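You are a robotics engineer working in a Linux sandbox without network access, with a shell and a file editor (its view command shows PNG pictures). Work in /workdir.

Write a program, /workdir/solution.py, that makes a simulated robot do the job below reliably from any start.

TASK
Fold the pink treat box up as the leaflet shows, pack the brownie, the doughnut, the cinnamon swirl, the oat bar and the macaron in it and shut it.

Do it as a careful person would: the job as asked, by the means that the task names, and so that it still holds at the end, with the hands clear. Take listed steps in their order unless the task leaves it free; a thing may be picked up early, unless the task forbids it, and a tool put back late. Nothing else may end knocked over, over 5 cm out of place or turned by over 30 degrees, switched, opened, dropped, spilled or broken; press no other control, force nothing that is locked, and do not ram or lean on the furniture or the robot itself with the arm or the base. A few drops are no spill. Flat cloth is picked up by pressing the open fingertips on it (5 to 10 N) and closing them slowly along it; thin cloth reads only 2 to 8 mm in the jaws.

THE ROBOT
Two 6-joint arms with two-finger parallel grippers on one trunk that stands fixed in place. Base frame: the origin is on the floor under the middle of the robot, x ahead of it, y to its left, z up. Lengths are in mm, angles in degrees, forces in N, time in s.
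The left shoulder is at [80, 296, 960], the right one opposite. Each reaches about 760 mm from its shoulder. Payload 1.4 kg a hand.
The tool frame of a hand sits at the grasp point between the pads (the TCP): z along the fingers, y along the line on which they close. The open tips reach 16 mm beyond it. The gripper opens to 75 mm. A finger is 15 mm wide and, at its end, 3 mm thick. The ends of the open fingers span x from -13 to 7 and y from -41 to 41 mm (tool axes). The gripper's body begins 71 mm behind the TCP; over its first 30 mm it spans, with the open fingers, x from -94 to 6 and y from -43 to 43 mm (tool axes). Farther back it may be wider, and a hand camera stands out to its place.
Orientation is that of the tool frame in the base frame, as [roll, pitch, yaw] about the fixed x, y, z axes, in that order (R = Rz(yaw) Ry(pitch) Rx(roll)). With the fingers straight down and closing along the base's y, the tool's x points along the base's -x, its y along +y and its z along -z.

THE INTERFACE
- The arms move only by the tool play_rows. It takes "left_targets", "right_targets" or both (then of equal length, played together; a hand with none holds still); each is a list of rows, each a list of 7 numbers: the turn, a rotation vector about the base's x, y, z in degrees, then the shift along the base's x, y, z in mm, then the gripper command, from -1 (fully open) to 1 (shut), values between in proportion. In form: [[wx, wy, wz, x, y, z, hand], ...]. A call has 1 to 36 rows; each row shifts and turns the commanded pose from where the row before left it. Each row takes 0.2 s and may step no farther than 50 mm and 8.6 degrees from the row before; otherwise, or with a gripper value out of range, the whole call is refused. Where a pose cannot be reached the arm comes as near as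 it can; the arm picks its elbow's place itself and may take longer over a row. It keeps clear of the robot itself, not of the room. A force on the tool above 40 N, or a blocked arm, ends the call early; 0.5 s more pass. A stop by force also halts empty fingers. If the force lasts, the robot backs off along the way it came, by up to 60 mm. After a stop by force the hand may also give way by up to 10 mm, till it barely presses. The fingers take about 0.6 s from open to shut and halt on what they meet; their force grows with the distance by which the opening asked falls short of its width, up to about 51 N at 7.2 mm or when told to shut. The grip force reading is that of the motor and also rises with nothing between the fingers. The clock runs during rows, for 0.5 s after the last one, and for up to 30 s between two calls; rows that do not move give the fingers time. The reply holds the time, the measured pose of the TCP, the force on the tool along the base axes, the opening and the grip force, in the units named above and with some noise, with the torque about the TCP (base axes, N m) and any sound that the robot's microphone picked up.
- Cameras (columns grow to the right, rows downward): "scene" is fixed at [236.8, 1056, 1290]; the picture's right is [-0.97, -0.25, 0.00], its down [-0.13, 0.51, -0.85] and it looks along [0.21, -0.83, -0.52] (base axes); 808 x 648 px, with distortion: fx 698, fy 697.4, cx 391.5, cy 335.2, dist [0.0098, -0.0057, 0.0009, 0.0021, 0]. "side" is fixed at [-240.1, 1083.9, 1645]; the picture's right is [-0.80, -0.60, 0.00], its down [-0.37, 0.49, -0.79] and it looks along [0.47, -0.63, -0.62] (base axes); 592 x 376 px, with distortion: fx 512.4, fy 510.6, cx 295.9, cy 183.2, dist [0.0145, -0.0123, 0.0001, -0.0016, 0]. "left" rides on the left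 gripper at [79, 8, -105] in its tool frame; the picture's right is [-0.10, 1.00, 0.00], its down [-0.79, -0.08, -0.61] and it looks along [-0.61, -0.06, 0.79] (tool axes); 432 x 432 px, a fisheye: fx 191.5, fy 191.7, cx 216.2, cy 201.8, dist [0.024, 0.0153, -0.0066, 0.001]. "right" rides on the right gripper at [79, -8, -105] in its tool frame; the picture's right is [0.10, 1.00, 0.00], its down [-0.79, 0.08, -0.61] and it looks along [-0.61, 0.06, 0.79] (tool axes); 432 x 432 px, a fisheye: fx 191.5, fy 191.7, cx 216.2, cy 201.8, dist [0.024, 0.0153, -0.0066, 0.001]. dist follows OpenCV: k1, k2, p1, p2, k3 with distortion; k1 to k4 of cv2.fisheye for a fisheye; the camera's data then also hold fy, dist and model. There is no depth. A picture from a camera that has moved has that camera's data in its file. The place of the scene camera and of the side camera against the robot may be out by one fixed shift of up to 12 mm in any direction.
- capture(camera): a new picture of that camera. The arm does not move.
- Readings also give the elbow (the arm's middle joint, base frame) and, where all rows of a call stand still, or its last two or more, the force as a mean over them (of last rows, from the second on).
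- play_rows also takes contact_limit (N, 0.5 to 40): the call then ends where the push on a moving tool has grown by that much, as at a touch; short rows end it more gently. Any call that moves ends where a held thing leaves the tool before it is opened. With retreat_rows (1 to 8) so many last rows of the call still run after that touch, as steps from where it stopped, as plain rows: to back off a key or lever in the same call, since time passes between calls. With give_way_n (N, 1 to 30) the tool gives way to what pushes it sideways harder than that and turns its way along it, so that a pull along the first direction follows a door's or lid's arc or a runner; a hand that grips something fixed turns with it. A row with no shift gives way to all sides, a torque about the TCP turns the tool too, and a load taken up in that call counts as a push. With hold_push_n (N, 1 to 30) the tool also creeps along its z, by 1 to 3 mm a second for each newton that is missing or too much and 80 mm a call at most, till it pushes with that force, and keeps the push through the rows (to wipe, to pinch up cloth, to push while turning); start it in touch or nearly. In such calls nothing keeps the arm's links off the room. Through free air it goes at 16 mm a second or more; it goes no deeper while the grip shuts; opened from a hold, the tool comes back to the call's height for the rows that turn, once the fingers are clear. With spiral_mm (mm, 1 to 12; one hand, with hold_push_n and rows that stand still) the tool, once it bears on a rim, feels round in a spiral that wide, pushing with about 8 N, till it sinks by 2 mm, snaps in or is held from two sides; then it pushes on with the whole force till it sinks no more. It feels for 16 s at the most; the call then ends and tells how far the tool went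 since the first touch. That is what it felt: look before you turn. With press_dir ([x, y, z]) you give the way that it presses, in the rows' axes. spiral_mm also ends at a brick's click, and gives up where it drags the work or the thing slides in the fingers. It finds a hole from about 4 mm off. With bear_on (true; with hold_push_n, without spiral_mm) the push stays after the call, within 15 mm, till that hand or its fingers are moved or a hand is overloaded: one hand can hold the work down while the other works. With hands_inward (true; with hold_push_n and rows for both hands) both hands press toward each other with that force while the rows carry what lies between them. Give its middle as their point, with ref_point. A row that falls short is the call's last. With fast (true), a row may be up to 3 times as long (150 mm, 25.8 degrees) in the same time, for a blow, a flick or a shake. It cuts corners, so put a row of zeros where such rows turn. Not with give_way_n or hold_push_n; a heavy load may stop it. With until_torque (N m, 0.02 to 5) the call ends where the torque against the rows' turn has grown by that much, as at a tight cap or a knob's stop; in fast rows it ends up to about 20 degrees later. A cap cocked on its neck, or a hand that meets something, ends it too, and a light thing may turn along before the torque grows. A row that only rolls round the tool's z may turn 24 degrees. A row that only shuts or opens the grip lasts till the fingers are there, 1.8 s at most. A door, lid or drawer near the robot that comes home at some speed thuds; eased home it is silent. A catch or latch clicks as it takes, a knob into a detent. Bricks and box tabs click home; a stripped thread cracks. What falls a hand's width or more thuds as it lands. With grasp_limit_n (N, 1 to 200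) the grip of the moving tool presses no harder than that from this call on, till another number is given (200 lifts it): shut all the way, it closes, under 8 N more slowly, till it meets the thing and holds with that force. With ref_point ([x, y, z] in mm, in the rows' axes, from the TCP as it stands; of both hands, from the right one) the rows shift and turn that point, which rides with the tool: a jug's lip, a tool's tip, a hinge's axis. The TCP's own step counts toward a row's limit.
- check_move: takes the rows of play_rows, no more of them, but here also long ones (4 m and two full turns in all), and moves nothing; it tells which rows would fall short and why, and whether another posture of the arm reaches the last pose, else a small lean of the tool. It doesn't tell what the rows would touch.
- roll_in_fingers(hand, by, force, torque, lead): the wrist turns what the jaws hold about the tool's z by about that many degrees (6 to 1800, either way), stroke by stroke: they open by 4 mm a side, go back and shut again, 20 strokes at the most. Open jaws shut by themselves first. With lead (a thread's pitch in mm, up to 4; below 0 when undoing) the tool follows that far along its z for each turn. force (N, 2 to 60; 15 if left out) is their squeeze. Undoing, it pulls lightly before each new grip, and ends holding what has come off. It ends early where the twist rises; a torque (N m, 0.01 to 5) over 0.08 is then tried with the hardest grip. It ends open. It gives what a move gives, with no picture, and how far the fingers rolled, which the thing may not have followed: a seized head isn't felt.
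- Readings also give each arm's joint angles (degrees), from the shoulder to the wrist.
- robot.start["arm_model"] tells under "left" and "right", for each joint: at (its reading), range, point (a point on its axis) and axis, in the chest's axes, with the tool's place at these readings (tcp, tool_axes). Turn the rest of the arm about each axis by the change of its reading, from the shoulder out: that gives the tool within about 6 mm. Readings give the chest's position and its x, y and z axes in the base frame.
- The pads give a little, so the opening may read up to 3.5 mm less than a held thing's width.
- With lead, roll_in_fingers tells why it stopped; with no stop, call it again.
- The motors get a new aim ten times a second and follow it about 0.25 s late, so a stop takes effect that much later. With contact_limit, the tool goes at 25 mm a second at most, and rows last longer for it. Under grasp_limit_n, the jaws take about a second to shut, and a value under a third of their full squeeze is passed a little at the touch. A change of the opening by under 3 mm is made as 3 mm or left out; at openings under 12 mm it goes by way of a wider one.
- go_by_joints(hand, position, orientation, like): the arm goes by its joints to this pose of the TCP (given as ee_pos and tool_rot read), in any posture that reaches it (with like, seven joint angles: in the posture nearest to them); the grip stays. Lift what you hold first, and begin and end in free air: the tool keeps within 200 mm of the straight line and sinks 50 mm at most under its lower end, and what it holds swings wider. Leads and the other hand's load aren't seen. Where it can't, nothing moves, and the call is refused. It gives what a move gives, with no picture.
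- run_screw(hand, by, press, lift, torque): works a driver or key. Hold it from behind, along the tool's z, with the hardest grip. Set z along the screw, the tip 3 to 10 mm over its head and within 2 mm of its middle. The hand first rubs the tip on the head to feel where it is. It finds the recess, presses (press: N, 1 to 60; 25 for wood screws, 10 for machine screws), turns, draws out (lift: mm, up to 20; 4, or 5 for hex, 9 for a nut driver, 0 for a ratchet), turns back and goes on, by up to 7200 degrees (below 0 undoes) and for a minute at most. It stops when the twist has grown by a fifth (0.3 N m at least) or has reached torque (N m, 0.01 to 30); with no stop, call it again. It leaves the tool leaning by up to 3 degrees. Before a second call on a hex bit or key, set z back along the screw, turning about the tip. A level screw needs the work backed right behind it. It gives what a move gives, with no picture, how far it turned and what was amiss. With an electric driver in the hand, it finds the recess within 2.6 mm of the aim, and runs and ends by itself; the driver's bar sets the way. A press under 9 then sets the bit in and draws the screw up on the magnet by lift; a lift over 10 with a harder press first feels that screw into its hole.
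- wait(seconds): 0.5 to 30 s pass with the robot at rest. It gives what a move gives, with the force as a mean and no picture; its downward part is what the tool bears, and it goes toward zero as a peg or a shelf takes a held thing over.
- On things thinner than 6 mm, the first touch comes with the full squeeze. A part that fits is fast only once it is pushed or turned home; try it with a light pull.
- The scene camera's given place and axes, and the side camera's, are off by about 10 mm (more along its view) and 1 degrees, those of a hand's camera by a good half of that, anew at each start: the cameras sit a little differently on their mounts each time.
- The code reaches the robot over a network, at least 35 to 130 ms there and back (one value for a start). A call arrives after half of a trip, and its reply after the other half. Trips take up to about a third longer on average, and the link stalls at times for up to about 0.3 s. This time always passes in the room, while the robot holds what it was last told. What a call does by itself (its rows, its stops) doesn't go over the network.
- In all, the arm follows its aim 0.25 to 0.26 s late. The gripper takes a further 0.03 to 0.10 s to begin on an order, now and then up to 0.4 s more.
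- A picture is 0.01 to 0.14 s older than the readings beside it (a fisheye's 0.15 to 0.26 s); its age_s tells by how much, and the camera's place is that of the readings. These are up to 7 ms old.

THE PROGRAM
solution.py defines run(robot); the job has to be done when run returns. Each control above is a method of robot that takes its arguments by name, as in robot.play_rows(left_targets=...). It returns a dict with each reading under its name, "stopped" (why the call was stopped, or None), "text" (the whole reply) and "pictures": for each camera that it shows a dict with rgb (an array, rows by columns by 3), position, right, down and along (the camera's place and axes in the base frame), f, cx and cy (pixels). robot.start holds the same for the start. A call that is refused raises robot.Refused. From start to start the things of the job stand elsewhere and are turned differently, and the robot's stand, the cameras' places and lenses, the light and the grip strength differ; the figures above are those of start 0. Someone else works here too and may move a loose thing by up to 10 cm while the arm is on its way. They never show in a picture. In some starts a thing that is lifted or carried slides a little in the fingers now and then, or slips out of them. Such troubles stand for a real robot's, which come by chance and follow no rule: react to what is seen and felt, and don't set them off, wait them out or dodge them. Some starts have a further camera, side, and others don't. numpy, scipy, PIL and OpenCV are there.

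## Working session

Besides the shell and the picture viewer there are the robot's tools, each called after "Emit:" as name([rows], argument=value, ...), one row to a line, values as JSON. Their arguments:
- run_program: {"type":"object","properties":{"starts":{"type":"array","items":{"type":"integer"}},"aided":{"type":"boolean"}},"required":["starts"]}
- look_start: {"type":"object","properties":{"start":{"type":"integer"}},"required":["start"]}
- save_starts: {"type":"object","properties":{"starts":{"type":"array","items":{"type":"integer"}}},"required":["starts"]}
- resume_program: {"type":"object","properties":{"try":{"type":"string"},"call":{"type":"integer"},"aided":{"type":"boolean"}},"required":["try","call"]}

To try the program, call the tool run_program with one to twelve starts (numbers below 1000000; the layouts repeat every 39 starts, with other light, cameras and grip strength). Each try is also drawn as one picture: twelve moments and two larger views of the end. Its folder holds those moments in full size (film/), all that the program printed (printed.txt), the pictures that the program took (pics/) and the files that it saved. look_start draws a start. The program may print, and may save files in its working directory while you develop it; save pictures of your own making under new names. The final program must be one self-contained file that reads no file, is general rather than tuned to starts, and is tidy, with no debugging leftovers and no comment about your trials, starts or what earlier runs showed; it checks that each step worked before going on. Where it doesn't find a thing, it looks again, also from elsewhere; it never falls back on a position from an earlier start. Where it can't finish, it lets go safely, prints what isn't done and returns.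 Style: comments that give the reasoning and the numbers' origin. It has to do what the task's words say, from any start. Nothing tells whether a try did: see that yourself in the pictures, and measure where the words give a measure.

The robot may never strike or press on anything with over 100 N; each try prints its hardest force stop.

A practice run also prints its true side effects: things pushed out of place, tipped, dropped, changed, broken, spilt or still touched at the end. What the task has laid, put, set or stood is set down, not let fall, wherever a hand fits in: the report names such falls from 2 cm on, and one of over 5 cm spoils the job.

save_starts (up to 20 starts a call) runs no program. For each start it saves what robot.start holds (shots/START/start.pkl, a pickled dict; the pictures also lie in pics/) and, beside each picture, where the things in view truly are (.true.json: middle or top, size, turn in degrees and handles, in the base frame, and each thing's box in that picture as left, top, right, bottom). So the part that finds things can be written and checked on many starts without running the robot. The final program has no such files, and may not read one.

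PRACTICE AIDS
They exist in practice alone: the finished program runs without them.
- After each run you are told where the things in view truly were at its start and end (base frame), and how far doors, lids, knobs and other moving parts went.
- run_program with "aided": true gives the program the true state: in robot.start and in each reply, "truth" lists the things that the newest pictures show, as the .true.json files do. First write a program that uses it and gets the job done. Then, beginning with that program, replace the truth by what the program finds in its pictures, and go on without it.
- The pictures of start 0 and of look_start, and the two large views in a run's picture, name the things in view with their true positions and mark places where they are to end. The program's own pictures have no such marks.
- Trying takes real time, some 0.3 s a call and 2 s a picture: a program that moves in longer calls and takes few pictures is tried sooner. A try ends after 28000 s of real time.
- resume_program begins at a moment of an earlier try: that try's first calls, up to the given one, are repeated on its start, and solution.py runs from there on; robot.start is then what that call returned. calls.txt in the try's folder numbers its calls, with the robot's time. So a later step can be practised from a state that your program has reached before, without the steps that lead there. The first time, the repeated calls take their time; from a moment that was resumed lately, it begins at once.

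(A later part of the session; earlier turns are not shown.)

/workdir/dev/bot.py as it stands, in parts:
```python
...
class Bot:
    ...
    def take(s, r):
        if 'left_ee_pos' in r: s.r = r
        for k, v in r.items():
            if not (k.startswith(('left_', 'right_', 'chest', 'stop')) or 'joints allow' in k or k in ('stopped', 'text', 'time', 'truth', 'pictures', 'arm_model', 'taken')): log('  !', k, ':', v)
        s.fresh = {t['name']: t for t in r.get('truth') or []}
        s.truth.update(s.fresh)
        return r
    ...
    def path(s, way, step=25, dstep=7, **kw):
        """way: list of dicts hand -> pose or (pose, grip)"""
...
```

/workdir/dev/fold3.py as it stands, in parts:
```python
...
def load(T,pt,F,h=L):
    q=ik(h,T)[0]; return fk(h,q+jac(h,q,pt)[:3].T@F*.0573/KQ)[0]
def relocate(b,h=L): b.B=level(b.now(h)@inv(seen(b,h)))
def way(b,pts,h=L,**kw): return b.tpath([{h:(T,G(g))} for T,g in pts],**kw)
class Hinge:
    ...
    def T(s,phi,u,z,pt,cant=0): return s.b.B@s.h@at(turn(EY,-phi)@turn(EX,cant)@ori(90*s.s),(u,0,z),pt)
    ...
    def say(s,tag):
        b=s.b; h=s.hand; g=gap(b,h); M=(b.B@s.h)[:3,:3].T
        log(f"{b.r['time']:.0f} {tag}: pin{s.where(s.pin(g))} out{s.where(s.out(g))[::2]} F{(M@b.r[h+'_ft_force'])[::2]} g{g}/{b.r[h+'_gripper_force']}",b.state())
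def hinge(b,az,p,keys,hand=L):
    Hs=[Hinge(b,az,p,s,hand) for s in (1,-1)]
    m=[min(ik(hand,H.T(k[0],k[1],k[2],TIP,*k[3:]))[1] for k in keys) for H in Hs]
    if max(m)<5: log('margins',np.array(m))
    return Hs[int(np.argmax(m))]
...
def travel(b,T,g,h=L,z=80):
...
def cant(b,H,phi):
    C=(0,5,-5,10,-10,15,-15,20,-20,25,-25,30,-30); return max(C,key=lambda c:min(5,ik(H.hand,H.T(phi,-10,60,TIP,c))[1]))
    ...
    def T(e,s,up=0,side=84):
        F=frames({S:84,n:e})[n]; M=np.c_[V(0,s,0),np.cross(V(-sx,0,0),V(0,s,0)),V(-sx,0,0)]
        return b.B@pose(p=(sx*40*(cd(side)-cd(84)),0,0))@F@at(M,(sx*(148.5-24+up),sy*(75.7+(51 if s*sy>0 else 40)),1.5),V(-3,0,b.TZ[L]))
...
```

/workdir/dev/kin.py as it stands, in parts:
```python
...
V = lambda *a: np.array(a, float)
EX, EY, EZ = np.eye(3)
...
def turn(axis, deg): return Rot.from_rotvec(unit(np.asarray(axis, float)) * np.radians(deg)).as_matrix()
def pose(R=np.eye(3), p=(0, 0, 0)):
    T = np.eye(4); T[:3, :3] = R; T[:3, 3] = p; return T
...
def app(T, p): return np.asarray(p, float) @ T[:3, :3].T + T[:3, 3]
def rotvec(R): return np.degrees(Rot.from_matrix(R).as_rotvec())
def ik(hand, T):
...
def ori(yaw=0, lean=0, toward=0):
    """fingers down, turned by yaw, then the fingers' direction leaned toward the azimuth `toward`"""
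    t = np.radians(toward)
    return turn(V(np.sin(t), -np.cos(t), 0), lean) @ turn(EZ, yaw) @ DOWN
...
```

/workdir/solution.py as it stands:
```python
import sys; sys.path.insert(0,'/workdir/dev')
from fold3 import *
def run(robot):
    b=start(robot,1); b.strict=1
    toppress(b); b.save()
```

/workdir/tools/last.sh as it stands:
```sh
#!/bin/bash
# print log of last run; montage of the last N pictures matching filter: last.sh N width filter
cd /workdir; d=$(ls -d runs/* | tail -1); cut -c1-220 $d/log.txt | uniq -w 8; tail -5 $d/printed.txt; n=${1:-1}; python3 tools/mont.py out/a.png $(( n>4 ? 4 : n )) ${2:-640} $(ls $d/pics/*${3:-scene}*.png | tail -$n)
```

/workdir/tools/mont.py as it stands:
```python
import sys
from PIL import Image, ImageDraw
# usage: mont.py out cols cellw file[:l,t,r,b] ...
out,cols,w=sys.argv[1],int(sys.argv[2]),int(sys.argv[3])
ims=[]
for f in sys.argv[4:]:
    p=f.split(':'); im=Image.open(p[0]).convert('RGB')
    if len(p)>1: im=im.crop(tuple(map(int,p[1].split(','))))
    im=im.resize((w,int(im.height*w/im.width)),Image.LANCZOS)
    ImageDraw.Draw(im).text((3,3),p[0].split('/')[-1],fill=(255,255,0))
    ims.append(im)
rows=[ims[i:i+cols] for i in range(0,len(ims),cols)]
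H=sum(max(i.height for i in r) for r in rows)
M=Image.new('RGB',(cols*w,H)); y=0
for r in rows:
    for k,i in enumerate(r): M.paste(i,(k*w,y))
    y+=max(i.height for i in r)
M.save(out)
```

Emit:
resume_program(try="047_start1", call=159, aided=true)

```text
start 1: the program ran to its end; ended at 339 s after 12 calls; force stops 1, the hardest at 43 N; side effects: treat box front is still touched; treat box inner is still touched; treat box right side is still touched; picture: runs/051_start1/film.png
truly, at the start (base frame, mm): pink treat box middle [395.0, 230.0, 741.0], turned -2.0 degrees; brownie middle [275.0, -77.0, 766.0], turned -86.0 degrees; pink treat box inside top [395.0, 232.0, 743.0], turned -2.0 degrees; doughnut middle [359.0, -76.0, 763.0], turned -90.0 degrees; cinnamon swirl middle [445.0, -76.0, 763.0], turned -50.0 degrees; oat bar middle [299.0, -180.0, 763.0], turned -3.0 degrees; macaron middle [419.0, -179.0, 764.0], turned -90.0 degrees; pink treat box front wall middle [391.0, 124.0, 741.0], turned to -0.0 degrees (shut 90.0, open 0.0); pink treat box wall top middle [390.0, 95.0, 741.0], turned to -0.0 degrees (shut 90.0, open 0.0); pink treat box left front ear middle [268.0, 130.0, 741.0], turned to -0.0 degrees (shut 90.0, open 0.0); pink treat box left side middle [272.0, 235.0, 741.0], turned to 0.0 degrees (shut 90.0, open 0.0); pink treat box inner wall middle [389.0, 65.0, 741.0], turned to -0.0 degrees (shut 90.0, open 0.0); pink treat box right front ear middle [514.0, 120.0, 741.0], turned to -0.0 degrees (shut 90.0, open 0.0); pink treat box right side middle [518.0, 225.0, 741.0], turned to 0.0 degrees (shut 90.0, open 0.0); pink treat box back wall middle [400.0, 336.0, 741.0], turned to -0.0 degrees (shut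 90.0, open 0.0); pink treat box left back ear middle [277.0, 340.0, 741.0], turned to 0.0 degrees (shut 90.0, open 0.0)
truly, at the end (base frame, mm): pink treat box middle [380.0, 228.0, 742.0], turned 2.0 degrees; brownie middle [275.0, -77.0, 766.0], turned -86.0 degrees; pink treat box inside top [380.0, 229.0, 743.0], turned 2.0 degrees; doughnut middle [359.0, -76.0, 763.0], turned -90.0 degrees; cinnamon swirl middle [445.0, -76.0, 763.0], turned -50.0 degrees; oat bar middle [299.0, -180.0, 763.0], turned -3.0 degrees; macaron middle [419.0, -179.0, 764.0], turned -90.0 degrees; pink treat box inner wall middle [382.0, 156.0, 772.0], turned to 120.1 degrees (shut 90.0, open 0.0); pink treat box front wall middle [382.0, 149.0, 768.0], turned to 90.5 degrees (shut 90.0, open 0.0); pink treat box wall top middle [382.0, 152.0, 796.0], turned to 57.3 degrees (shut 90.0, open 0.0); pink treat box right front ear middle [451.0, 154.0, 769.0], turned to 90.0 degrees (shut 90.0, open 0.0); pink treat box left front ear middle [314.0, 150.0, 769.0], turned to 90.0 degrees (shut 90.0, open 0.0); pink treat box right side middle [478.0, 230.0, 768.0], turned to 87.8 degrees (shut 90.0, open 0.0); pink treat box left side middle [283.0, 225.0, 768.0], turned to 87.8 degrees (shut 90.0, open 0.0); pink treat box right back ear middle [447.0, 311.0, 769.0], turned to 79.3 degrees (shut 90.0, open 0.0); pink treat box left back ear middle [309.0, 307.0, 769.0], turned to 78.9 degrees (shut 90.0, open 0.0)
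truly, parts that move: pink treat box front wall turns from 90 (shut) to 0 (open) degrees: -0 at the start, -0 to 90.5 on the way, 90.5 at the end; pink treat box wall top turns from 90 (shut) to 0 (open) degrees: -0 at the start, -0 to 58.1 on the way, 57.3 at the end; pink treat box left front ear turns from 90 (shut) to 0 (open) degrees: -0 at the start, -0 to 90 on the way, 90 at the end; pink treat box left side turns from 90 (shut) to 0 (open) degrees: 0 at the start, 0 to 87.8 on the way, 87.8 at the end; pink treat box inner wall turns from 90 (shut) to 0 (open) degrees: -0 at the start, -0 to 123.3 on the way, 120.1 at the end; pink treat box right front ear turns from 90 (shut) to 0 (open) degrees: -0 at the start, -0 to 90 on the way, 90 at the end; pink treat box right side turns from 90 (shut) to 0 (open) degrees: 0 at the start, 0 to 87.8 on the way, 87.8 at the end; pink treat box back wall turns from 90 (shut) to 0 (open) degrees: -0 at the start, -0 to -0 on the way, 0 at the end
```

```bash
cd /workdir; tools/last.sh 2
```

```text
margins [  3.9 -20.6]
322 loose: pin[-8.5  2.  20.6] out[ 2.8 20.6] F[-1.9  2.9] g10.3/6.2 box 381,228,741,2,t0 FW=90 WT=56 IW=121 LFE=90 LBE=79 RBE=79 LS=88 RS=88
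top 0: aim[ 85.  -74.1  62. ] is[ 94.8 -54.7  55.5] F[ 3.   2.7 17.4] g0.0/41.3N box 381,228,741,2,t0 FW=90 WT=57 IW=120 LFE=90 LBE=79 RBE=79 LS=88 RS=88 
top 4: aim[ 87.7 -73.2  55.8] is[ 95.  -54.5  54.2] F[-0.3  3.2 23.2] g0.0/41.9N box 381,228,742,2,t0 FW=90 WT=57 IW=120 LFE=90 LBE=79 RBE=79 LS=88 RS=88 
top 8: aim[ 90.4 -72.2  51.7] is[ 93.3 -54.   52.3] F[ 0.5  2.9 26.9] g0.0/41.1N box 381,228,742,2,t0 FW=90 WT=57 IW=120 LFE=90 LBE=79 RBE=79 LS=88 RS=88 
top 12: aim[ 93.1 -71.5  47.6] is[ 92.7 -53.4  50.1] F[-0.4  2.7 29. ] g0.0/41.6N box 381,228,742,2,t0 FW=90 WT=57 IW=120 LFE=90 LBE=79 RBE=79 LS=88 RS=88 
top 16: aim[ 95.8 -70.6  43.5] is[ 91.9 -52.9  47.5] F[-1.4  2.6 31.1] g0.0/41.4N box 381,228,742,2,t0 FW=90 WT=57 IW=120 LFE=90 LBE=79 RBE=79 LS=88 RS=88 
top 20: aim[ 98.4 -69.7  39.5] is[ 91.9 -52.4  46.6] F[ 0.2  1.9 37. ] g0.0/41.8N box 381,228,742,2,t0 FW=90 WT=57 IW=120 LFE=90 LBE=79 RBE=79 LS=88 RS=88 
STOP stopped in row 3 (left hand): the force on the tool passed its limit at 43 N (th
box 380,228,742,2,t0 FW=90 WT=57 IW=120 LFE=90 LBE=79 RBE=79 LS=88 RS=88
```

```bash
cd /workdir; d=runs/051_start1; ls $d/pics; python3 tools/mont.py out/a.png 2 640 $(ls $d/pics/*left*.png | tail -1) $(ls $d/pics/*scene*.png | tail -1); python3 - <<'E'
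import sys,pickle; sys.path.insert(0,'/workdir/dev')
from kin import *
for m,c,f in pickle.load(open('/workdir/runs/051_start1/hist.pkl','rb'))[:4]: print(app(m['left'],V(0,0,16)),app(c['left'],V(0,0,16)),f['left_ft_force'],f['right_ft_force'],m['right'][:3,3])
E
```

```text
196_scene.json
196_scene.png
199_left.json
199_left.png
208_scene.json
208_scene.png
[382.1 239.2 741.4] [382.2 239.2 741.4] [0.4, 0.7, 19.2] [0.4, 1.9, 2.9] [377.5 151.  774.3]
[480.1 174.2 799.4] [470.1 158.4 813.7] [-1.9, 0.3, 1.0] [-0.1, -0.5, 3.8] [377.4 150.8 774.1]
[478.8 172.7 794.3] [469.4 153.  800.7] [2.6, 3.0, 16.7] [-0.3, 0.9, 4.0] [377.5 150.9 774. ]
[479.  172.9 793. ] [472.1 154.  794.5] [-0.8, 3.1, 23.5] [0.7, 0.8, 3.6] [377.5 150.9 774. ]
```

View /workdir/out/a.png

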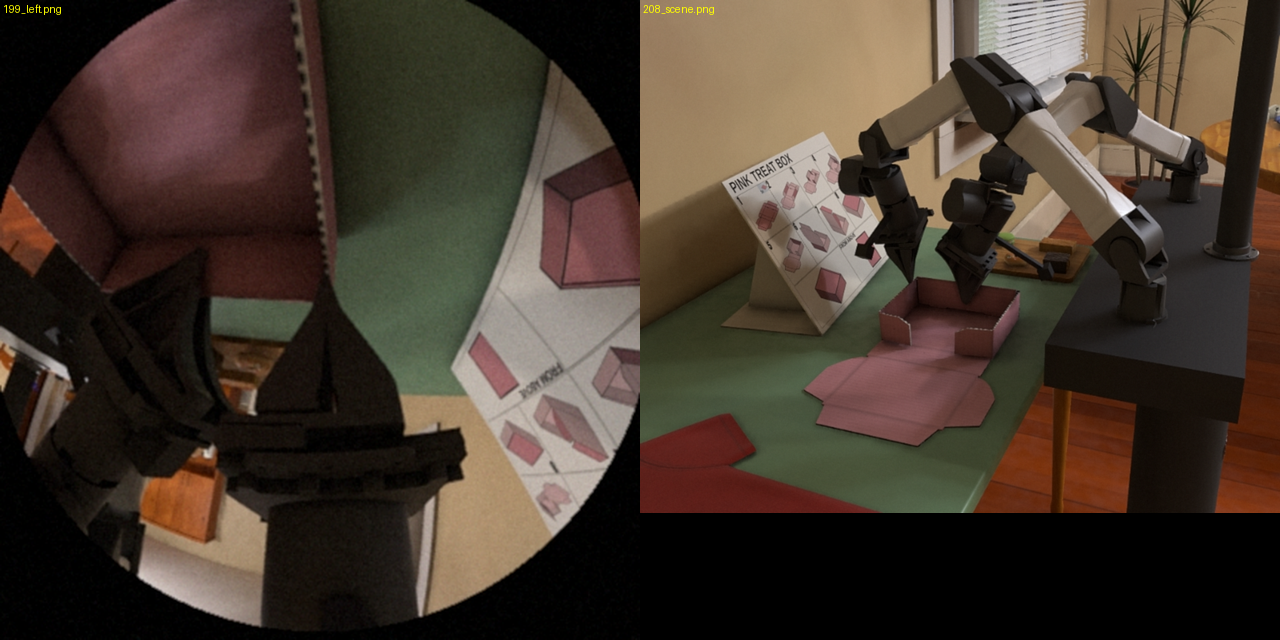

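```bash
cd /workdir; cat >> dev/fold3.py <<'E'
def palm(b):
    travel(b,at(ori(0),(330,420,930)),0,L,100)
    H=hinge(b,-90,(0,-79),[(-35,120,5),(-35,-20,75),(0,0,15,20)],R); c=cant(b,H,0); s=np.sign(c); log('cant',c)
    B0=b.B; T=inv(B0)@b.aim(R); Bk=lambda k:pose(p=(0,-110*k,0))@B0@pose(turn(EZ,-25*k))
    way(b,[(Bk(k)@T,0) for k in np.linspace(0,1,12)],R); b.cap('scene'); relocate(b,R); H.say('moved')
    way(b,[(H.T(0,-3,15,TIP,x),11) for x in np.linspace(c,0,6)],R); H.say('upright')
    for c,z in ((-15,12),(-20,12),(-23,12),(-25,12),(-27,12),(-28,10),(-29,8),(-30,6),(-31,4),(-32,2),(-33,0)):
        way(b,[(H.T(0,-3,z,TIP,s*c),11)]*4,R,step=6,dstep=4); H.say(f'cant {c} {np.array(b.r["right_ft_torque"])} {rotvec((inv(H.T(0,0,0,TIP))@b.now(R))[:3,:3])}')
        if b.r['right_ft_force'][2]>24: break
    b.cap('scene'); b.take(b.robot.wait(seconds=3)); H.say('held')
    way(b,[(H.T(0,-3,18,TIP,-15*s),11)]+[(H.T(0,-3,18,TIP,-15*s),25)]*3,R); H.say('open'); b.cap('scene')
E
sed -i 's/toppress(b)/palm(b)/' solution.py
```

```text
(no output)
```

Emit:
resume_program(try="047_start1", call=159, aided=true)

```text
start 1: the program ran to its end; ended at 343 s after 16 calls; force stops 0; side effects: treat box front is still touched; treat box inner is still touched; picture: runs/052_start1/film.png
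truly, at the start (base frame, mm): pink treat box middle [395.0, 230.0, 741.0], turned -2.0 degrees; brownie middle [275.0, -77.0, 766.0], turned -86.0 degrees; pink treat box inside top [395.0, 232.0, 743.0], turned -2.0 degrees; doughnut middle [359.0, -76.0, 763.0], turned -90.0 degrees; cinnamon swirl middle [445.0, -76.0, 763.0], turned -50.0 degrees; oat bar middle [299.0, -180.0, 763.0], turned -3.0 degrees; macaron middle [419.0, -179.0, 764.0], turned -90.0 degrees; pink treat box front wall middle [391.0, 124.0, 741.0], turned to -0.0 degrees (shut 90.0, open 0.0); pink treat box wall top middle [390.0, 95.0, 741.0], turned to -0.0 degrees (shut 90.0, open 0.0); pink treat box left front ear middle [268.0, 130.0, 741.0], turned to -0.0 degrees (shut 90.0, open 0.0); pink treat box left side middle [272.0, 235.0, 741.0], turned to 0.0 degrees (shut 90.0, open 0.0); pink treat box inner wall middle [389.0, 65.0, 741.0], turned to -0.0 degrees (shut 90.0, open 0.0); pink treat box right front ear middle [514.0, 120.0, 741.0], turned to -0.0 degrees (shut 90.0, open 0.0); pink treat box right side middle [518.0, 225.0, 741.0], turned to 0.0 degrees (shut 90.0, open 0.0); pink treat box back wall middle [400.0, 336.0, 741.0], turned to -0.0 degrees (shut 90.0, open 0.0); pink treat box left back ear middle [277.0, 340.0, 741.0], turned to 0.0 degrees (shut 90.0, open 0.0)
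truly, at the end (base frame, mm): pink treat box middle [371.0, 122.0, 742.0], turned -14.0 degrees; brownie middle [275.0, -77.0, 766.0], turned -86.0 degrees; pink treat box inside top [372.0, 124.0, 743.0], turned -14.0 degrees; doughnut middle [359.0, -76.0, 763.0], turned -90.0 degrees; cinnamon swirl middle [445.0, -76.0, 763.0], turned -50.0 degrees; oat bar middle [299.0, -180.0, 763.0], turned -3.0 degrees; macaron middle [419.0, -179.0, 764.0], turned -90.0 degrees; pink treat box inner wall middle [355.0, 58.0, 774.0], turned to 113.3 degrees (shut 90.0, open 0.0); pink treat box front wall middle [352.0, 45.0, 768.0], turned to 89.4 degrees (shut 90.0, open 0.0); pink treat box wall top middle [352.0, 47.0, 797.0], turned to 47.8 degrees (shut 90.0, open 0.0); pink treat box left front ear middle [286.0, 65.0, 769.0], turned to 89.6 degrees (shut 90.0, open 0.0); pink treat box right side middle [466.0, 98.0, 768.0], turned to 87.4 degrees (shut 90.0, open 0.0); pink treat box left side middle [277.0, 146.0, 768.0], turned to 87.4 degrees (shut 90.0, open 0.0); pink treat box right back ear middle [458.0, 184.0, 769.0], turned to 79.1 degrees (shut 90.0, open 0.0); pink treat box left back ear middle [325.0, 218.0, 769.0], turned to 78.7 degrees (shut 90.0, open 0.0); pink treat box back wall middle [398.0, 224.0, 741.0], turned to -0.0 degrees (shut 90.0, open 0.0)
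truly, parts that move: pink treat box front wall turns from 90 (shut) to 0 (open) degrees: -0 at the start, -0 to 90.5 on the way, 89.4 at the end; pink treat box wall top turns from 90 (shut) to 0 (open) degrees: -0 at the start, -0 to 59.2 on the way, 47.8 at the end; pink treat box left front ear turns from 90 (shut) to 0 (open) degrees: -0 at the start, -0 to 90 on the way, 89.6 at the end; pink treat box left side turns from 90 (shut) to 0 (open) degrees: 0 at the start, 0 to 87.9 on the way, 87.4 at the end; pink treat box inner wall turns from 90 (shut) to 0 (open) degrees: -0 at the start, -0 to 123.3 on the way, 113.3 at the end; pink treat box right front ear turns from 90 (shut) to 0 (open) degrees: -0 at the start, -0 to -0 on the way, -0 at the end; pink treat box right side turns from 90 (shut) to 0 (open) degrees: 0 at the start, 0 to 87.9 on the way, 87.4 at the end; pink treat box back wall turns from 90 (shut) to 0 (open) degrees: -0 at the start, -1.6 to 1.4 on the way, -0 at the end
```

```bash
cd /workdir; tools/last.sh 2
```

```text
margins [  3.9 -20.6]
cant 30
326 moved: pin[-5.9 -0.7 20.3] out[ 3.6 20.2] F[-3.3  3.4] g8.5/36.0 box 377,128,744,-20,t1 FW=90 WT=59 IW=120 LFE=90 LBE=79 RBE=79 LS=88 RS=88 BW=-2
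328 upright: pin[-8.5 -1.4 13.2] out[ 3.9 13.2] F[2.1 1.5] g11.4/3.1 box 377,126,742,-19,t0 FW=90 WT=56 IW=120 LFE=90 LBE=79 RBE=79 LS=88 RS=88
330 cant -15 [-0.  -0.5 -0. ] [-0.1 15.8 -0.2]: pin[-8.2 -2.4 12.3] out[ 4.  12.3] F[3.2 4.7] g11.2/2.3 box 377,126,742,-19,t0 FW=90 WT=56 IW=120 LFE=90 LBE=79 RBE=79 LS=88 RS=88
332 cant -20 [-0.3 -1.4 -0.1] [-0.1 20.4 -0.2]: pin[-8.2 -1.6 18.7] out[ 4.2 18.7] F[-0.7 14.6] g11.4/2.7 box 377,126,749,-19,t5 FW=90 WT=56 IW=120 LFE=90 LBE=79 RBE=79 LS=88 RS=88 BW=1
333 cant -23 [-0.3 -1.6 -0.2] [ 0.1 23.6 -0.3]: pin[-8.6 -1.2 22.7] out[ 3.6 22.7] F[ 3.2 17.7] g11.2/1.7 box 378,126,754,-19,t8 FW=90 WT=56 IW=120 LFE=90 LBE=79 RBE=79 LS=88 RS=88
335 cant -25 [-0.5 -1.9  0. ] [-0.7 25.6 -0.3]: pin[-9.  -0.7 25.2] out[ 3.5 25.1] F[ 2.9 21.9] g11.5/4.3 box 379,126,757,-19,t9 FW=90 WT=56 IW=120 LFE=90 LBE=79 RBE=79 LS=88 RS=88
UNREACH right [37.8 89.  13.8 92.8 22.4 53.8] -4.80162927563083
336 cant -27 [-0.5 -2.1 -0.1] [-0.8 27.4 -0.5]: pin[-8.  -0.8 26.9] out[ 4.5 26.7] F[ 1.2 22. ] g11.5/3.8 box 379,125,760,-19,t11 FW=90 WT=56 IW=120 LFE=90 LBE=79 RBE=79 LS=88 RS=88
UNREACH right [37.6 89.5 13.8 93.  23.1 53.4] -5.046564909090179
338 cant -28 [-0.7 -2.4  0.1] [-1.3 28.1 -0.6]: pin[-7.9 -1.  27.1] out[ 4.9 26.7] F[ 1.9 25.4] g11.8/5.8 box 379,125,761,-19,t12 FW=90 WT=56 IW=120 LFE=90 LBE=79 RBE=79 LS=88 RS=88
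341 held: pin[-8.  -1.2 27.3] out[ 4.8 26.9] F[ 1.6 25.7] g11.8/5.0 box 379,126,761,-19,t12 FW=90 WT=56 IW=120 LFE=90 LBE=79 RBE=79 LS=88 RS=88
343 open: pin[-15.6  -3.5  15.8] out[10.  15.5] F[-2.1  1.9] g24.6/1.4 box 371,122,742,-14,t0 FW=89 WT=48 IW=113 LFE=90 LBE=79 RBE=79 LS=87 RS=88
```

```bash
cd /workdir; python3 - <<'E'
s=open('dev/fold3.py').read()
s=s.replace("""    travel(b,at(ori(0),(330,420,930)),0,L,100)
    H=hinge(b,-90,(0,-79),[(-35,120,5),(-35,-20,75),(0,0,15,20)],R); c=cant(b,H,0); s=np.sign(c); log('cant',c)
""","""    H=hinge(b,-90,(-55,-79),[(-35,120,5),(-35,-20,75),(0,0,15,20)],R); c=15; s=1
    way(b,[(H.T(0,-3,18,TIP,c),14)]*3+[(H.T(0,-3,18,TIP,c),0)]*3,R,step=8)
    travel(b,at(ori(0),(330,420,930)),0,L,100)
""").replace("((-15,12),(-20,12),(-23,12),(-25,12),(-27,12),(-28,10),(-29,8),(-30,6),(-31,4),(-32,2),(-33,0))","((-13,12),(-15,12),(-17,11),(-18,9),(-19,7),(-20,5),(-21,3),(-22,1),(-23,-1),(-24,-3),(-25,-5))").replace("[2]>24","[2]>29")
open('dev/fold3.py','w').write(s)
E
```

```text
(no output)
```

Emit:
resume_program(try="047_start1", call=159, aided=true)

```text
start 1: the program ran to its end; ended at 326 s after 4 calls; force stops 0; side effects: treat box front is still touched; treat box inner is still touched; picture: runs/053_start1/film.png
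truly, at the start (base frame, mm): pink treat box middle [395.0, 230.0, 741.0], turned -2.0 degrees; brownie middle [275.0, -77.0, 766.0], turned -86.0 degrees; pink treat box inside top [395.0, 232.0, 743.0], turned -2.0 degrees; doughnut middle [359.0, -76.0, 763.0], turned -90.0 degrees; cinnamon swirl middle [445.0, -76.0, 763.0], turned -50.0 degrees; oat bar middle [299.0, -180.0, 763.0], turned -3.0 degrees; macaron middle [419.0, -179.0, 764.0], turned -90.0 degrees; pink treat box front wall middle [391.0, 124.0, 741.0], turned to -0.0 degrees (shut 90.0, open 0.0); pink treat box wall top middle [390.0, 95.0, 741.0], turned to -0.0 degrees (shut 90.0, open 0.0); pink treat box left front ear middle [268.0, 130.0, 741.0], turned to -0.0 degrees (shut 90.0, open 0.0); pink treat box left side middle [272.0, 235.0, 741.0], turned to 0.0 degrees (shut 90.0, open 0.0); pink treat box inner wall middle [389.0, 65.0, 741.0], turned to -0.0 degrees (shut 90.0, open 0.0); pink treat box right front ear middle [514.0, 120.0, 741.0], turned to -0.0 degrees (shut 90.0, open 0.0); pink treat box right side middle [518.0, 225.0, 741.0], turned to 0.0 degrees (shut 90.0, open 0.0); pink treat box back wall middle [400.0, 336.0, 741.0], turned to -0.0 degrees (shut 90.0, open 0.0); pink treat box left back ear middle [277.0, 340.0, 741.0], turned to 0.0 degrees (shut 90.0, open 0.0)
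truly, at the end (base frame, mm): pink treat box middle [371.0, 230.0, 742.0], turned 0.0 degrees; brownie middle [275.0, -77.0, 766.0], turned -86.0 degrees; pink treat box inside top [371.0, 231.0, 743.0], turned 0.0 degrees; doughnut middle [359.0, -76.0, 763.0], turned -90.0 degrees; cinnamon swirl middle [445.0, -76.0, 763.0], turned -50.0 degrees; oat bar middle [299.0, -180.0, 763.0], turned -3.0 degrees; macaron middle [419.0, -179.0, 764.0], turned -90.0 degrees; pink treat box inner wall middle [371.0, 157.0, 772.0], turned to 121.1 degrees (shut 90.0, open 0.0); pink treat box front wall middle [371.0, 151.0, 768.0], turned to 90.5 degrees (shut 90.0, open 0.0); pink treat box wall top middle [371.0, 154.0, 796.0], turned to 58.2 degrees (shut 90.0, open 0.0); pink treat box left front ear middle [303.0, 153.0, 769.0], turned to 90.0 degrees (shut 90.0, open 0.0); pink treat box right front ear middle [439.0, 154.0, 769.0], turned to 90.0 degrees (shut 90.0, open 0.0); pink treat box right back ear middle [439.0, 311.0, 770.0], turned to 79.3 degrees (shut 90.0, open 0.0); pink treat box left side middle [273.0, 229.0, 768.0], turned to 87.9 degrees (shut 90.0, open 0.0); pink treat box right side middle [468.0, 230.0, 768.0], turned to 87.9 degrees (shut 90.0, open 0.0); pink treat box left back ear middle [302.0, 311.0, 770.0], turned to 78.9 degrees (shut 90.0, open 0.0)
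truly, parts that move: pink treat box front wall turns from 90 (shut) to 0 (open) degrees: -0 at the start, -0 to 90.5 on the way, 90.5 at the end; pink treat box wall top turns from 90 (shut) to 0 (open) degrees: -0 at the start, -0 to 58.2 on the way, 58.2 at the end; pink treat box left front ear turns from 90 (shut) to 0 (open) degrees: -0 at the start, -0 to 90 on the way, 90 at the end; pink treat box left side turns from 90 (shut) to 0 (open) degrees: 0 at the start, 0 to 87.9 on the way, 87.9 at the end; pink treat box inner wall turns from 90 (shut) to 0 (open) degrees: -0 at the start, -0 to 123.3 on the way, 121.1 at the end; pink treat box right front ear turns from 90 (shut) to 0 (open) degrees: -0 at the start, -0 to 90 on the way, 90 at the end; pink treat box right side turns from 90 (shut) to 0 (open) degrees: 0 at the start, 0 to 87.9 on the way, 87.9 at the end; pink treat box back wall turns from 90 (shut) to 0 (open) degrees: -0 at the start, -0.3 to -0 on the way, -0.3 at the end
```

```bash
cd /workdir; tools/last.sh 2
```

```text
  ! left hand out of reach, approached as far as the arm can : row 5 (row 5: the arm would meet the other arm; short by 41.0 mm and 0.0 degrees)
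STOP 
box 371,230,742,0,t0 FW=90 WT=58 IW=121 LFE=90 LBE=79 RBE=79 LS=88 RS=88
```

```bash
cd /workdir; tail -3 runs/053_start1/calls.txt; python3 - <<'E'
s=open('dev/fold3.py').read()
s=s.replace("""    travel(b,at(ori(0),(330,420,930)),0,L,100)
    B0""","""    b.by(L,(0,20,40)); b.by(L,(0,150,100)); relocate(b,R); H.say('slid')
    B0""")
open('dev/fold3.py','w').write(s)
E
```

```text
161 323.8 s play_rows
162 325.4 s play_rows
163 325.5 s capture
```

Emit:
resume_program(try="047_start1", call=159, aided=true)

```text
start 1: the program ran to its end; ended at 332 s after 10 calls; force stops 0; side effects: treat box front is still touched; treat box inner is still touched; picture: runs/054_start1/film.png
truly, at the start (base frame, mm): pink treat box middle [395.0, 230.0, 741.0], turned -2.0 degrees; brownie middle [275.0, -77.0, 766.0], turned -86.0 degrees; pink treat box inside top [395.0, 232.0, 743.0], turned -2.0 degrees; doughnut middle [359.0, -76.0, 763.0], turned -90.0 degrees; cinnamon swirl middle [445.0, -76.0, 763.0], turned -50.0 degrees; oat bar middle [299.0, -180.0, 763.0], turned -3.0 degrees; macaron middle [419.0, -179.0, 764.0], turned -90.0 degrees; pink treat box front wall middle [391.0, 124.0, 741.0], turned to -0.0 degrees (shut 90.0, open 0.0); pink treat box wall top middle [390.0, 95.0, 741.0], turned to -0.0 degrees (shut 90.0, open 0.0); pink treat box left front ear middle [268.0, 130.0, 741.0], turned to -0.0 degrees (shut 90.0, open 0.0); pink treat box left side middle [272.0, 235.0, 741.0], turned to 0.0 degrees (shut 90.0, open 0.0); pink treat box inner wall middle [389.0, 65.0, 741.0], turned to -0.0 degrees (shut 90.0, open 0.0); pink treat box right front ear middle [514.0, 120.0, 741.0], turned to -0.0 degrees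 (shut 90.0, open 0.0); pink treat box right side middle [518.0, 225.0, 741.0], turned to 0.0 degrees (shut 90.0, open 0.0); pink treat box back wall middle [400.0, 336.0, 741.0], turned to -0.0 degrees (shut 90.0, open 0.0); pink treat box left back ear middle [277.0, 340.0, 741.0], turned to 0.0 degrees (shut 90.0, open 0.0)
truly, at the end (base frame, mm): pink treat box middle [338.0, 147.0, 742.0], turned -22.0 degrees; brownie middle [275.0, -77.0, 766.0], turned -86.0 degrees; pink treat box inside top [338.0, 149.0, 743.0], turned -22.0 degrees; doughnut middle [359.0, -76.0, 763.0], turned -90.0 degrees; cinnamon swirl middle [445.0, -76.0, 763.0], turned -50.0 degrees; oat bar middle [299.0, -180.0, 763.0], turned -3.0 degrees; macaron middle [419.0, -179.0, 764.0], turned -90.0 degrees; pink treat box inner wall middle [310.0, 81.0, 772.0], turned to 120.9 degrees (shut 90.0, open 0.0); pink treat box front wall middle [308.0, 74.0, 768.0], turned to 90.5 degrees (shut 90.0, open 0.0); pink treat box wall top middle [309.0, 77.0, 796.0], turned to 57.0 degrees (shut 90.0, open 0.0); pink treat box left front ear middle [246.0, 103.0, 769.0], turned to 90.0 degrees (shut 90.0, open 0.0); pink treat box left side middle [247.0, 184.0, 768.0], turned to 87.7 degrees (shut 90.0, open 0.0); pink treat box right side middle [428.0, 111.0, 768.0], turned to 87.7 degrees (shut 90.0, open 0.0); pink treat box lid flap middle [452.0, 427.0, 742.0], turned to 0.6 degrees (shut 90.0, open 0.0); pink treat box left back ear middle [305.0, 249.0, 769.0], turned to 78.8 degrees (shut 90.0, open 0.0); pink treat box left lid wing middle [313.0, 384.0, 742.0], turned to 0.0 degrees (shut 90.0, open 0.0)
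truly, parts that move: pink treat box front wall turns from 90 (shut) to 0 (open) degrees: -0 at the start, -0 to 90.5 on the way, 90.5 at the end; pink treat box wall top turns from 90 (shut) to 0 (open) degrees: -0 at the start, -0 to 59.4 on the way, 57 at the end; pink treat box left front ear turns from 90 (shut) to 0 (open) degrees: -0 at the start, -0 to 90 on the way, 90 at the end; pink treat box left side turns from 90 (shut) to 0 (open) degrees: 0 at the start, 0 to 87.9 on the way, 87.7 at the end; pink treat box inner wall turns from 90 (shut) to 0 (open) degrees: -0 at the start, -0 to 123.3 on the way, 120.9 at the end; pink treat box right front ear turns from 90 (shut) to 0 (open) degrees: -0 at the start, -0 to -0 on the way, -0 at the end; pink treat box right side turns from 90 (shut) to 0 (open) degrees: 0 at the start, 0 to 87.9 on the way, 87.7 at the end; pink treat box back wall turns from 90 (shut) to 0 (open) degrees: -0 at the start, -0.2 to -0 on the way, -0.2 at the end
```

```bash
cd /workdir; tools/last.sh 2
```

```text
327 slid: pin[-6.  32.6 19.1] out[ 3.2 19.1] F[-0.7  5. ] g8.2/44.8 box 372,229,742,0,t0 FW=90 WT=58 IW=121 LFE=90 LBE=79 LS=88 RS=88
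330 moved: pin[-5.6 32.  18.1] out[ 3.6 17.7] F[-4.5  5.1] g8.2/44.3 box 357,143,746,-22,t3 FW=90 WT=59 IW=120 LFE=90 LBE=79 LS=88 RS=88
  ! right hand out of reach, approached as far as the arm can : row 2 (row 2: the arm would meet the robot's body; short by 4.0 mm and 0.0 degrees)
STOP 
box 338,147,742,-22,t0 FW=90 WT=57 IW=121 LFE=90 LBE=79 LS=88 RS=88 FL=1
```

```bash
cd /workdir; cat tools/layouts.py tools/fitguard.py; cat > /tmp/a.py <<'E'
import sys; sys.path.insert(0,'/workdir/dev')
from kin import *
def at(R,p,tip=V(0,0,16)): return pose(R,np.asarray(p,float)-R@tip)
def T(B,s,X,u,z,phi,c): return B@pose(turn(EZ,-90),V(X,-79,0))@at(turn(EY,-phi)@turn(EX,c)@ori(90*s),(u,0,z))
for s,X,cs in ((1,-40,(30,)),(1,-40,(-22,)),(-1,25,(22,))):
  for x in (330,390,450):
    o=[]
    for yaw in range(-50,41,10):
        ys=[y for y in range(0,400,5) if all(ik('right',T(pose(turn(EZ,yaw),V(x,y,740)),s,X,-3,15,0,c))[1]>3 for c in cs)]
        o.append(f'{yaw}:{ys[0]}..{ys[-1]}' if ys else f'{yaw}:-')
    print(s,X,cs,x,*o)
print(T(np.eye(4),1,0,0,0,0,0)[:3,0])
for x in (330,390,450):
    o=[]
    for yaw in range(-50,41,10):
        ys=[y for y in range(0,400,5) if all(ik('left',T(pose(turn(EZ,yaw),V(x,y,740)),1,-40,-3,15,0,c))[1]>3 for c in (0,-25))]
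        o.append(f'{yaw}:{ys[0]}..{ys[-1]}' if ys else f'{yaw}:-')
    print('left',x,*o)
E
python3 /tmp/a.py; python3 tools/layouts.py
```

```text
import json,glob,sys
sys.path.insert(0,'/workdir/dev')
from model import *
def things(s):
    th={}
    for f in glob.glob(f'/workdir/shots/{s}/pics/*.true.json'):
        for t in json.load(open(f))['things']: th[t['name']]=t
    return th
if __name__=='__main__':
  OUT=np.concatenate([SAMPLES[n][0] for n in PANELS]); o=[]
  for s in range(39):
    th=things(s); bd=th.get('serving board')
    if not bd: o.append(f'{s}:?'); continue
    D=inv(pose(turn(EZ,bd['yaw']),bd['centre'])); r=[]
    for yaw in (-15,0,15):
        for y in range(400,-100,-5):
            P=np.abs(app(D@pose(turn(EZ,yaw),(390,y,740)),OUT)[:,:2])-np.array(bd['size'][:2])/2
            if np.linalg.norm(np.maximum(P,0),axis=1).min()<20: break
        r.append(y+5)
    o.append(f"{s}:{r}")
  print(' '.join(o))
import sys,re,pickle,collections; sys.path.insert(0,'/workdir/dev')
from kin import *
from scipy.optimize import least_squares
D=pickle.load(open('/workdir/runs/011_start21/guard.pkl','rb'))
S=[];cnt=collections.Counter();body=[]
for g,T,u,t in D:
    m=re.findall(r'(left|right) hand would fall short: [^(]*\(row (\d+): ([^;]*); short by ([\d.]+)',t)
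    if not m: k,why=36,'free'
    else:
        h,k,why,sh=min(m,key=lambda a:int(a[1])); k=int(k)
    cnt[why,k>1]+=1
    P={h:pose(p=-s*u*(k-1-(.5 if m else 0)))@T[h] for h,s in (('left',1),('right',-1))}
    if k>1 and why in('free','the arm would meet the other arm'): S.append((g,P,why=='free'))
    if 'body' in why: body.append((h,k,P[h]))
print(cnt)
for h,k,T in body[:12]: q=ik(h,T)[0]; print(h,k,q,np.array(fk(h,q)[1][2:]).ravel(),app(T,(79,0,-105)))
def fr(h,T):
    q=ik(h,T)[0]; s,el,j4,w=fk(h,q)[1]; n=V(-np.sin(np.radians(q[0])),np.cos(np.radians(q[0])),0)
    d=unit(w-j4); f=unit(j4-el); m=np.diag([1,1 if h=='left' else -1,1,1])
    return [T@m,pose(np.c_[np.cross(n,d),n,d],w)@m,pose(np.c_[np.cross(n,f),n,f],j4)@m]
F={h:np.array([fr(h,s[1][h]) for s in S]) for h in MOUNT}; G=np.array([(1-s[0])/2*37.5 for s in S]); free=np.array([s[2] for s in S])
# frame, x,y,z,r, finger sign
sp=[(0,0,3,0,18,1),(0,0,-3,0,18,-1),(0,-10,10,-45,28,1),(0,-10,-10,-45,28,-1),(0,-70,10,-55,25,1),(0,-70,-10,-55,25,-1),(0,-44,0,-85,62,0),(0,-44,0,-130,45,0),(0,-44,0,-170,50,0),(0,88,8,-115,32,0),(0,35,4,-115,20,0),(1,-55,0,0,45,0),(1,-35,0,-45,40,0),(2,0,0,0,50,0),(2,0,0,-60,38,0),(2,0,0,-120,38,0)]
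sp=np.array(sp,float); x0=sp[:,1:5].ravel(); fi=sp[:,0].astype(int)
def dist(x):
    x=x.reshape(-1,4); p=x[None,:,:3]+G[:,None,None]*sp[None,:,5:6]*EY
    W={h:np.einsum('nkij,nkj->nki',F[h][:,fi][...,:3,:3],p)+F[h][:,fi][...,:3,3] for h in F}
    return (np.linalg.norm(W['left'][:,:,None]-W['right'][:,None],axis=3)-x[:,3,None]-x[:,3]).reshape(len(G),-1)
def res(x):
    d=dist(x).min(1); return np.r_[np.where(free,np.minimum(d,0),d)/3,(x-x0)/12]
r=least_squares(res,x0,loss='soft_l1',max_nfev=40); d=dist(r.x)
use=np.bincount(np.r_[np.divmod(d[~free].argmin(1),len(sp))],minlength=len(sp))
print(np.c_[fi,r.x.reshape(-1,4),use]); print(np.percentile(d.min(1)[~free],[0,1,10,50,90,99,100]),np.percentile(d.min(1)[free],[0,1,10,50]))
1 -40 (30,) 330 -50:- -40:0..155 -30:0..215 -20:0..240 -10:0..265 0:0..285 10:0..305 20:0..315 30:0..320 40:0..320
1 -40 (30,) 390 -50:0..75 -40:0..170 -30:0..195 -20:0..220 -10:0..245 0:0..265 10:0..280 20:0..290 30:0..295 40:0..290
1 -40 (30,) 450 -50:0..110 -40:0..140 -30:0..170 -20:0..195 -10:0..220 0:0..235 10:0..250 20:0..255 30:0..255 40:0..245
1 -40 (-22,) 330 -50:0..275 -40:0..260 -30:0..240 -20:0..215 -10:0..185 0:0..155 10:0..120 20:0..85 30:0..55 40:0..30
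1 -40 (-22,) 390 -50:0..235 -40:0..210 -30:0..185 -20:0..155 -10:0..120 0:0..80 10:0..40 20:0..0 30:- 40:-
1 -40 (-22,) 450 -50:0..175 -40:0..145 -30:0..115 -20:0..75 -10:0..20 0:- 10:- 20:- 30:- 40:-
-1 25 (22,) 330 -50:0..170 -40:0..195 -30:0..220 -20:0..245 -10:25..265 0:210..280 10:- 20:- 30:- 40:-
-1 25 (22,) 390 -50:0..150 -40:0..175 -30:0..200 -20:0..225 -10:120..240 0:- 10:- 20:- 30:- 40:-
-1 25 (22,) 450 -50:0..120 -40:0..150 -30:0..175 -20:45..195 -10:210..210 0:- 10:- 20:- 30:- 40:-
[-1.  0.  0.]
left 330 -50:5..395 -40:15..395 -30:20..395 -20:20..395 -10:20..395 0:10..395 10:0..395 20:0..395 30:0..395 40:0..395
left 390 -50:50..395 -40:65..395 -30:80..395 -20:90..395 -10:95..395 0:95..395 10:85..395 20:70..395 30:55..395 40:30..395
left 450 -50:110..395 -40:140..395 -30:165..395 -20:195..395 -10:220..395 0:245..395 10:270..395 20:- 30:- 40:200..325
0:? 1:? 2:[190, 175, 180] 3:[210, 215, 205] 4:[295, 300, 310] 5:[165, 155, 165] 6:[240, 230, 230] 7:? 8:[230, 230, 215] 9:[190, 175, 190] 10:[80, 65, 80] 11:[200, 190, 195] 12:[115, 105, 115] 13:[225, 220, 230] 14:[210, 220, 225] 15:? 16:? 17:? 18:? 19:? 20:[185, 175, 175] 21:[140, 130, 135] 22:[140, 125, 135] 23:[150, 140, 140] 24:? 25:[155, 145, 145] 26:[125, 115, 130] 27:[170, 170, 180] 28:[80, 85, 80] 29:[185, 180, 190] 30:? 31:[150, 140, 140] 32:? 33:[240, 220, 230] 34:? 35:? 36:[140, 130, 135] 37:? 38:[75, 80, 90]
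```

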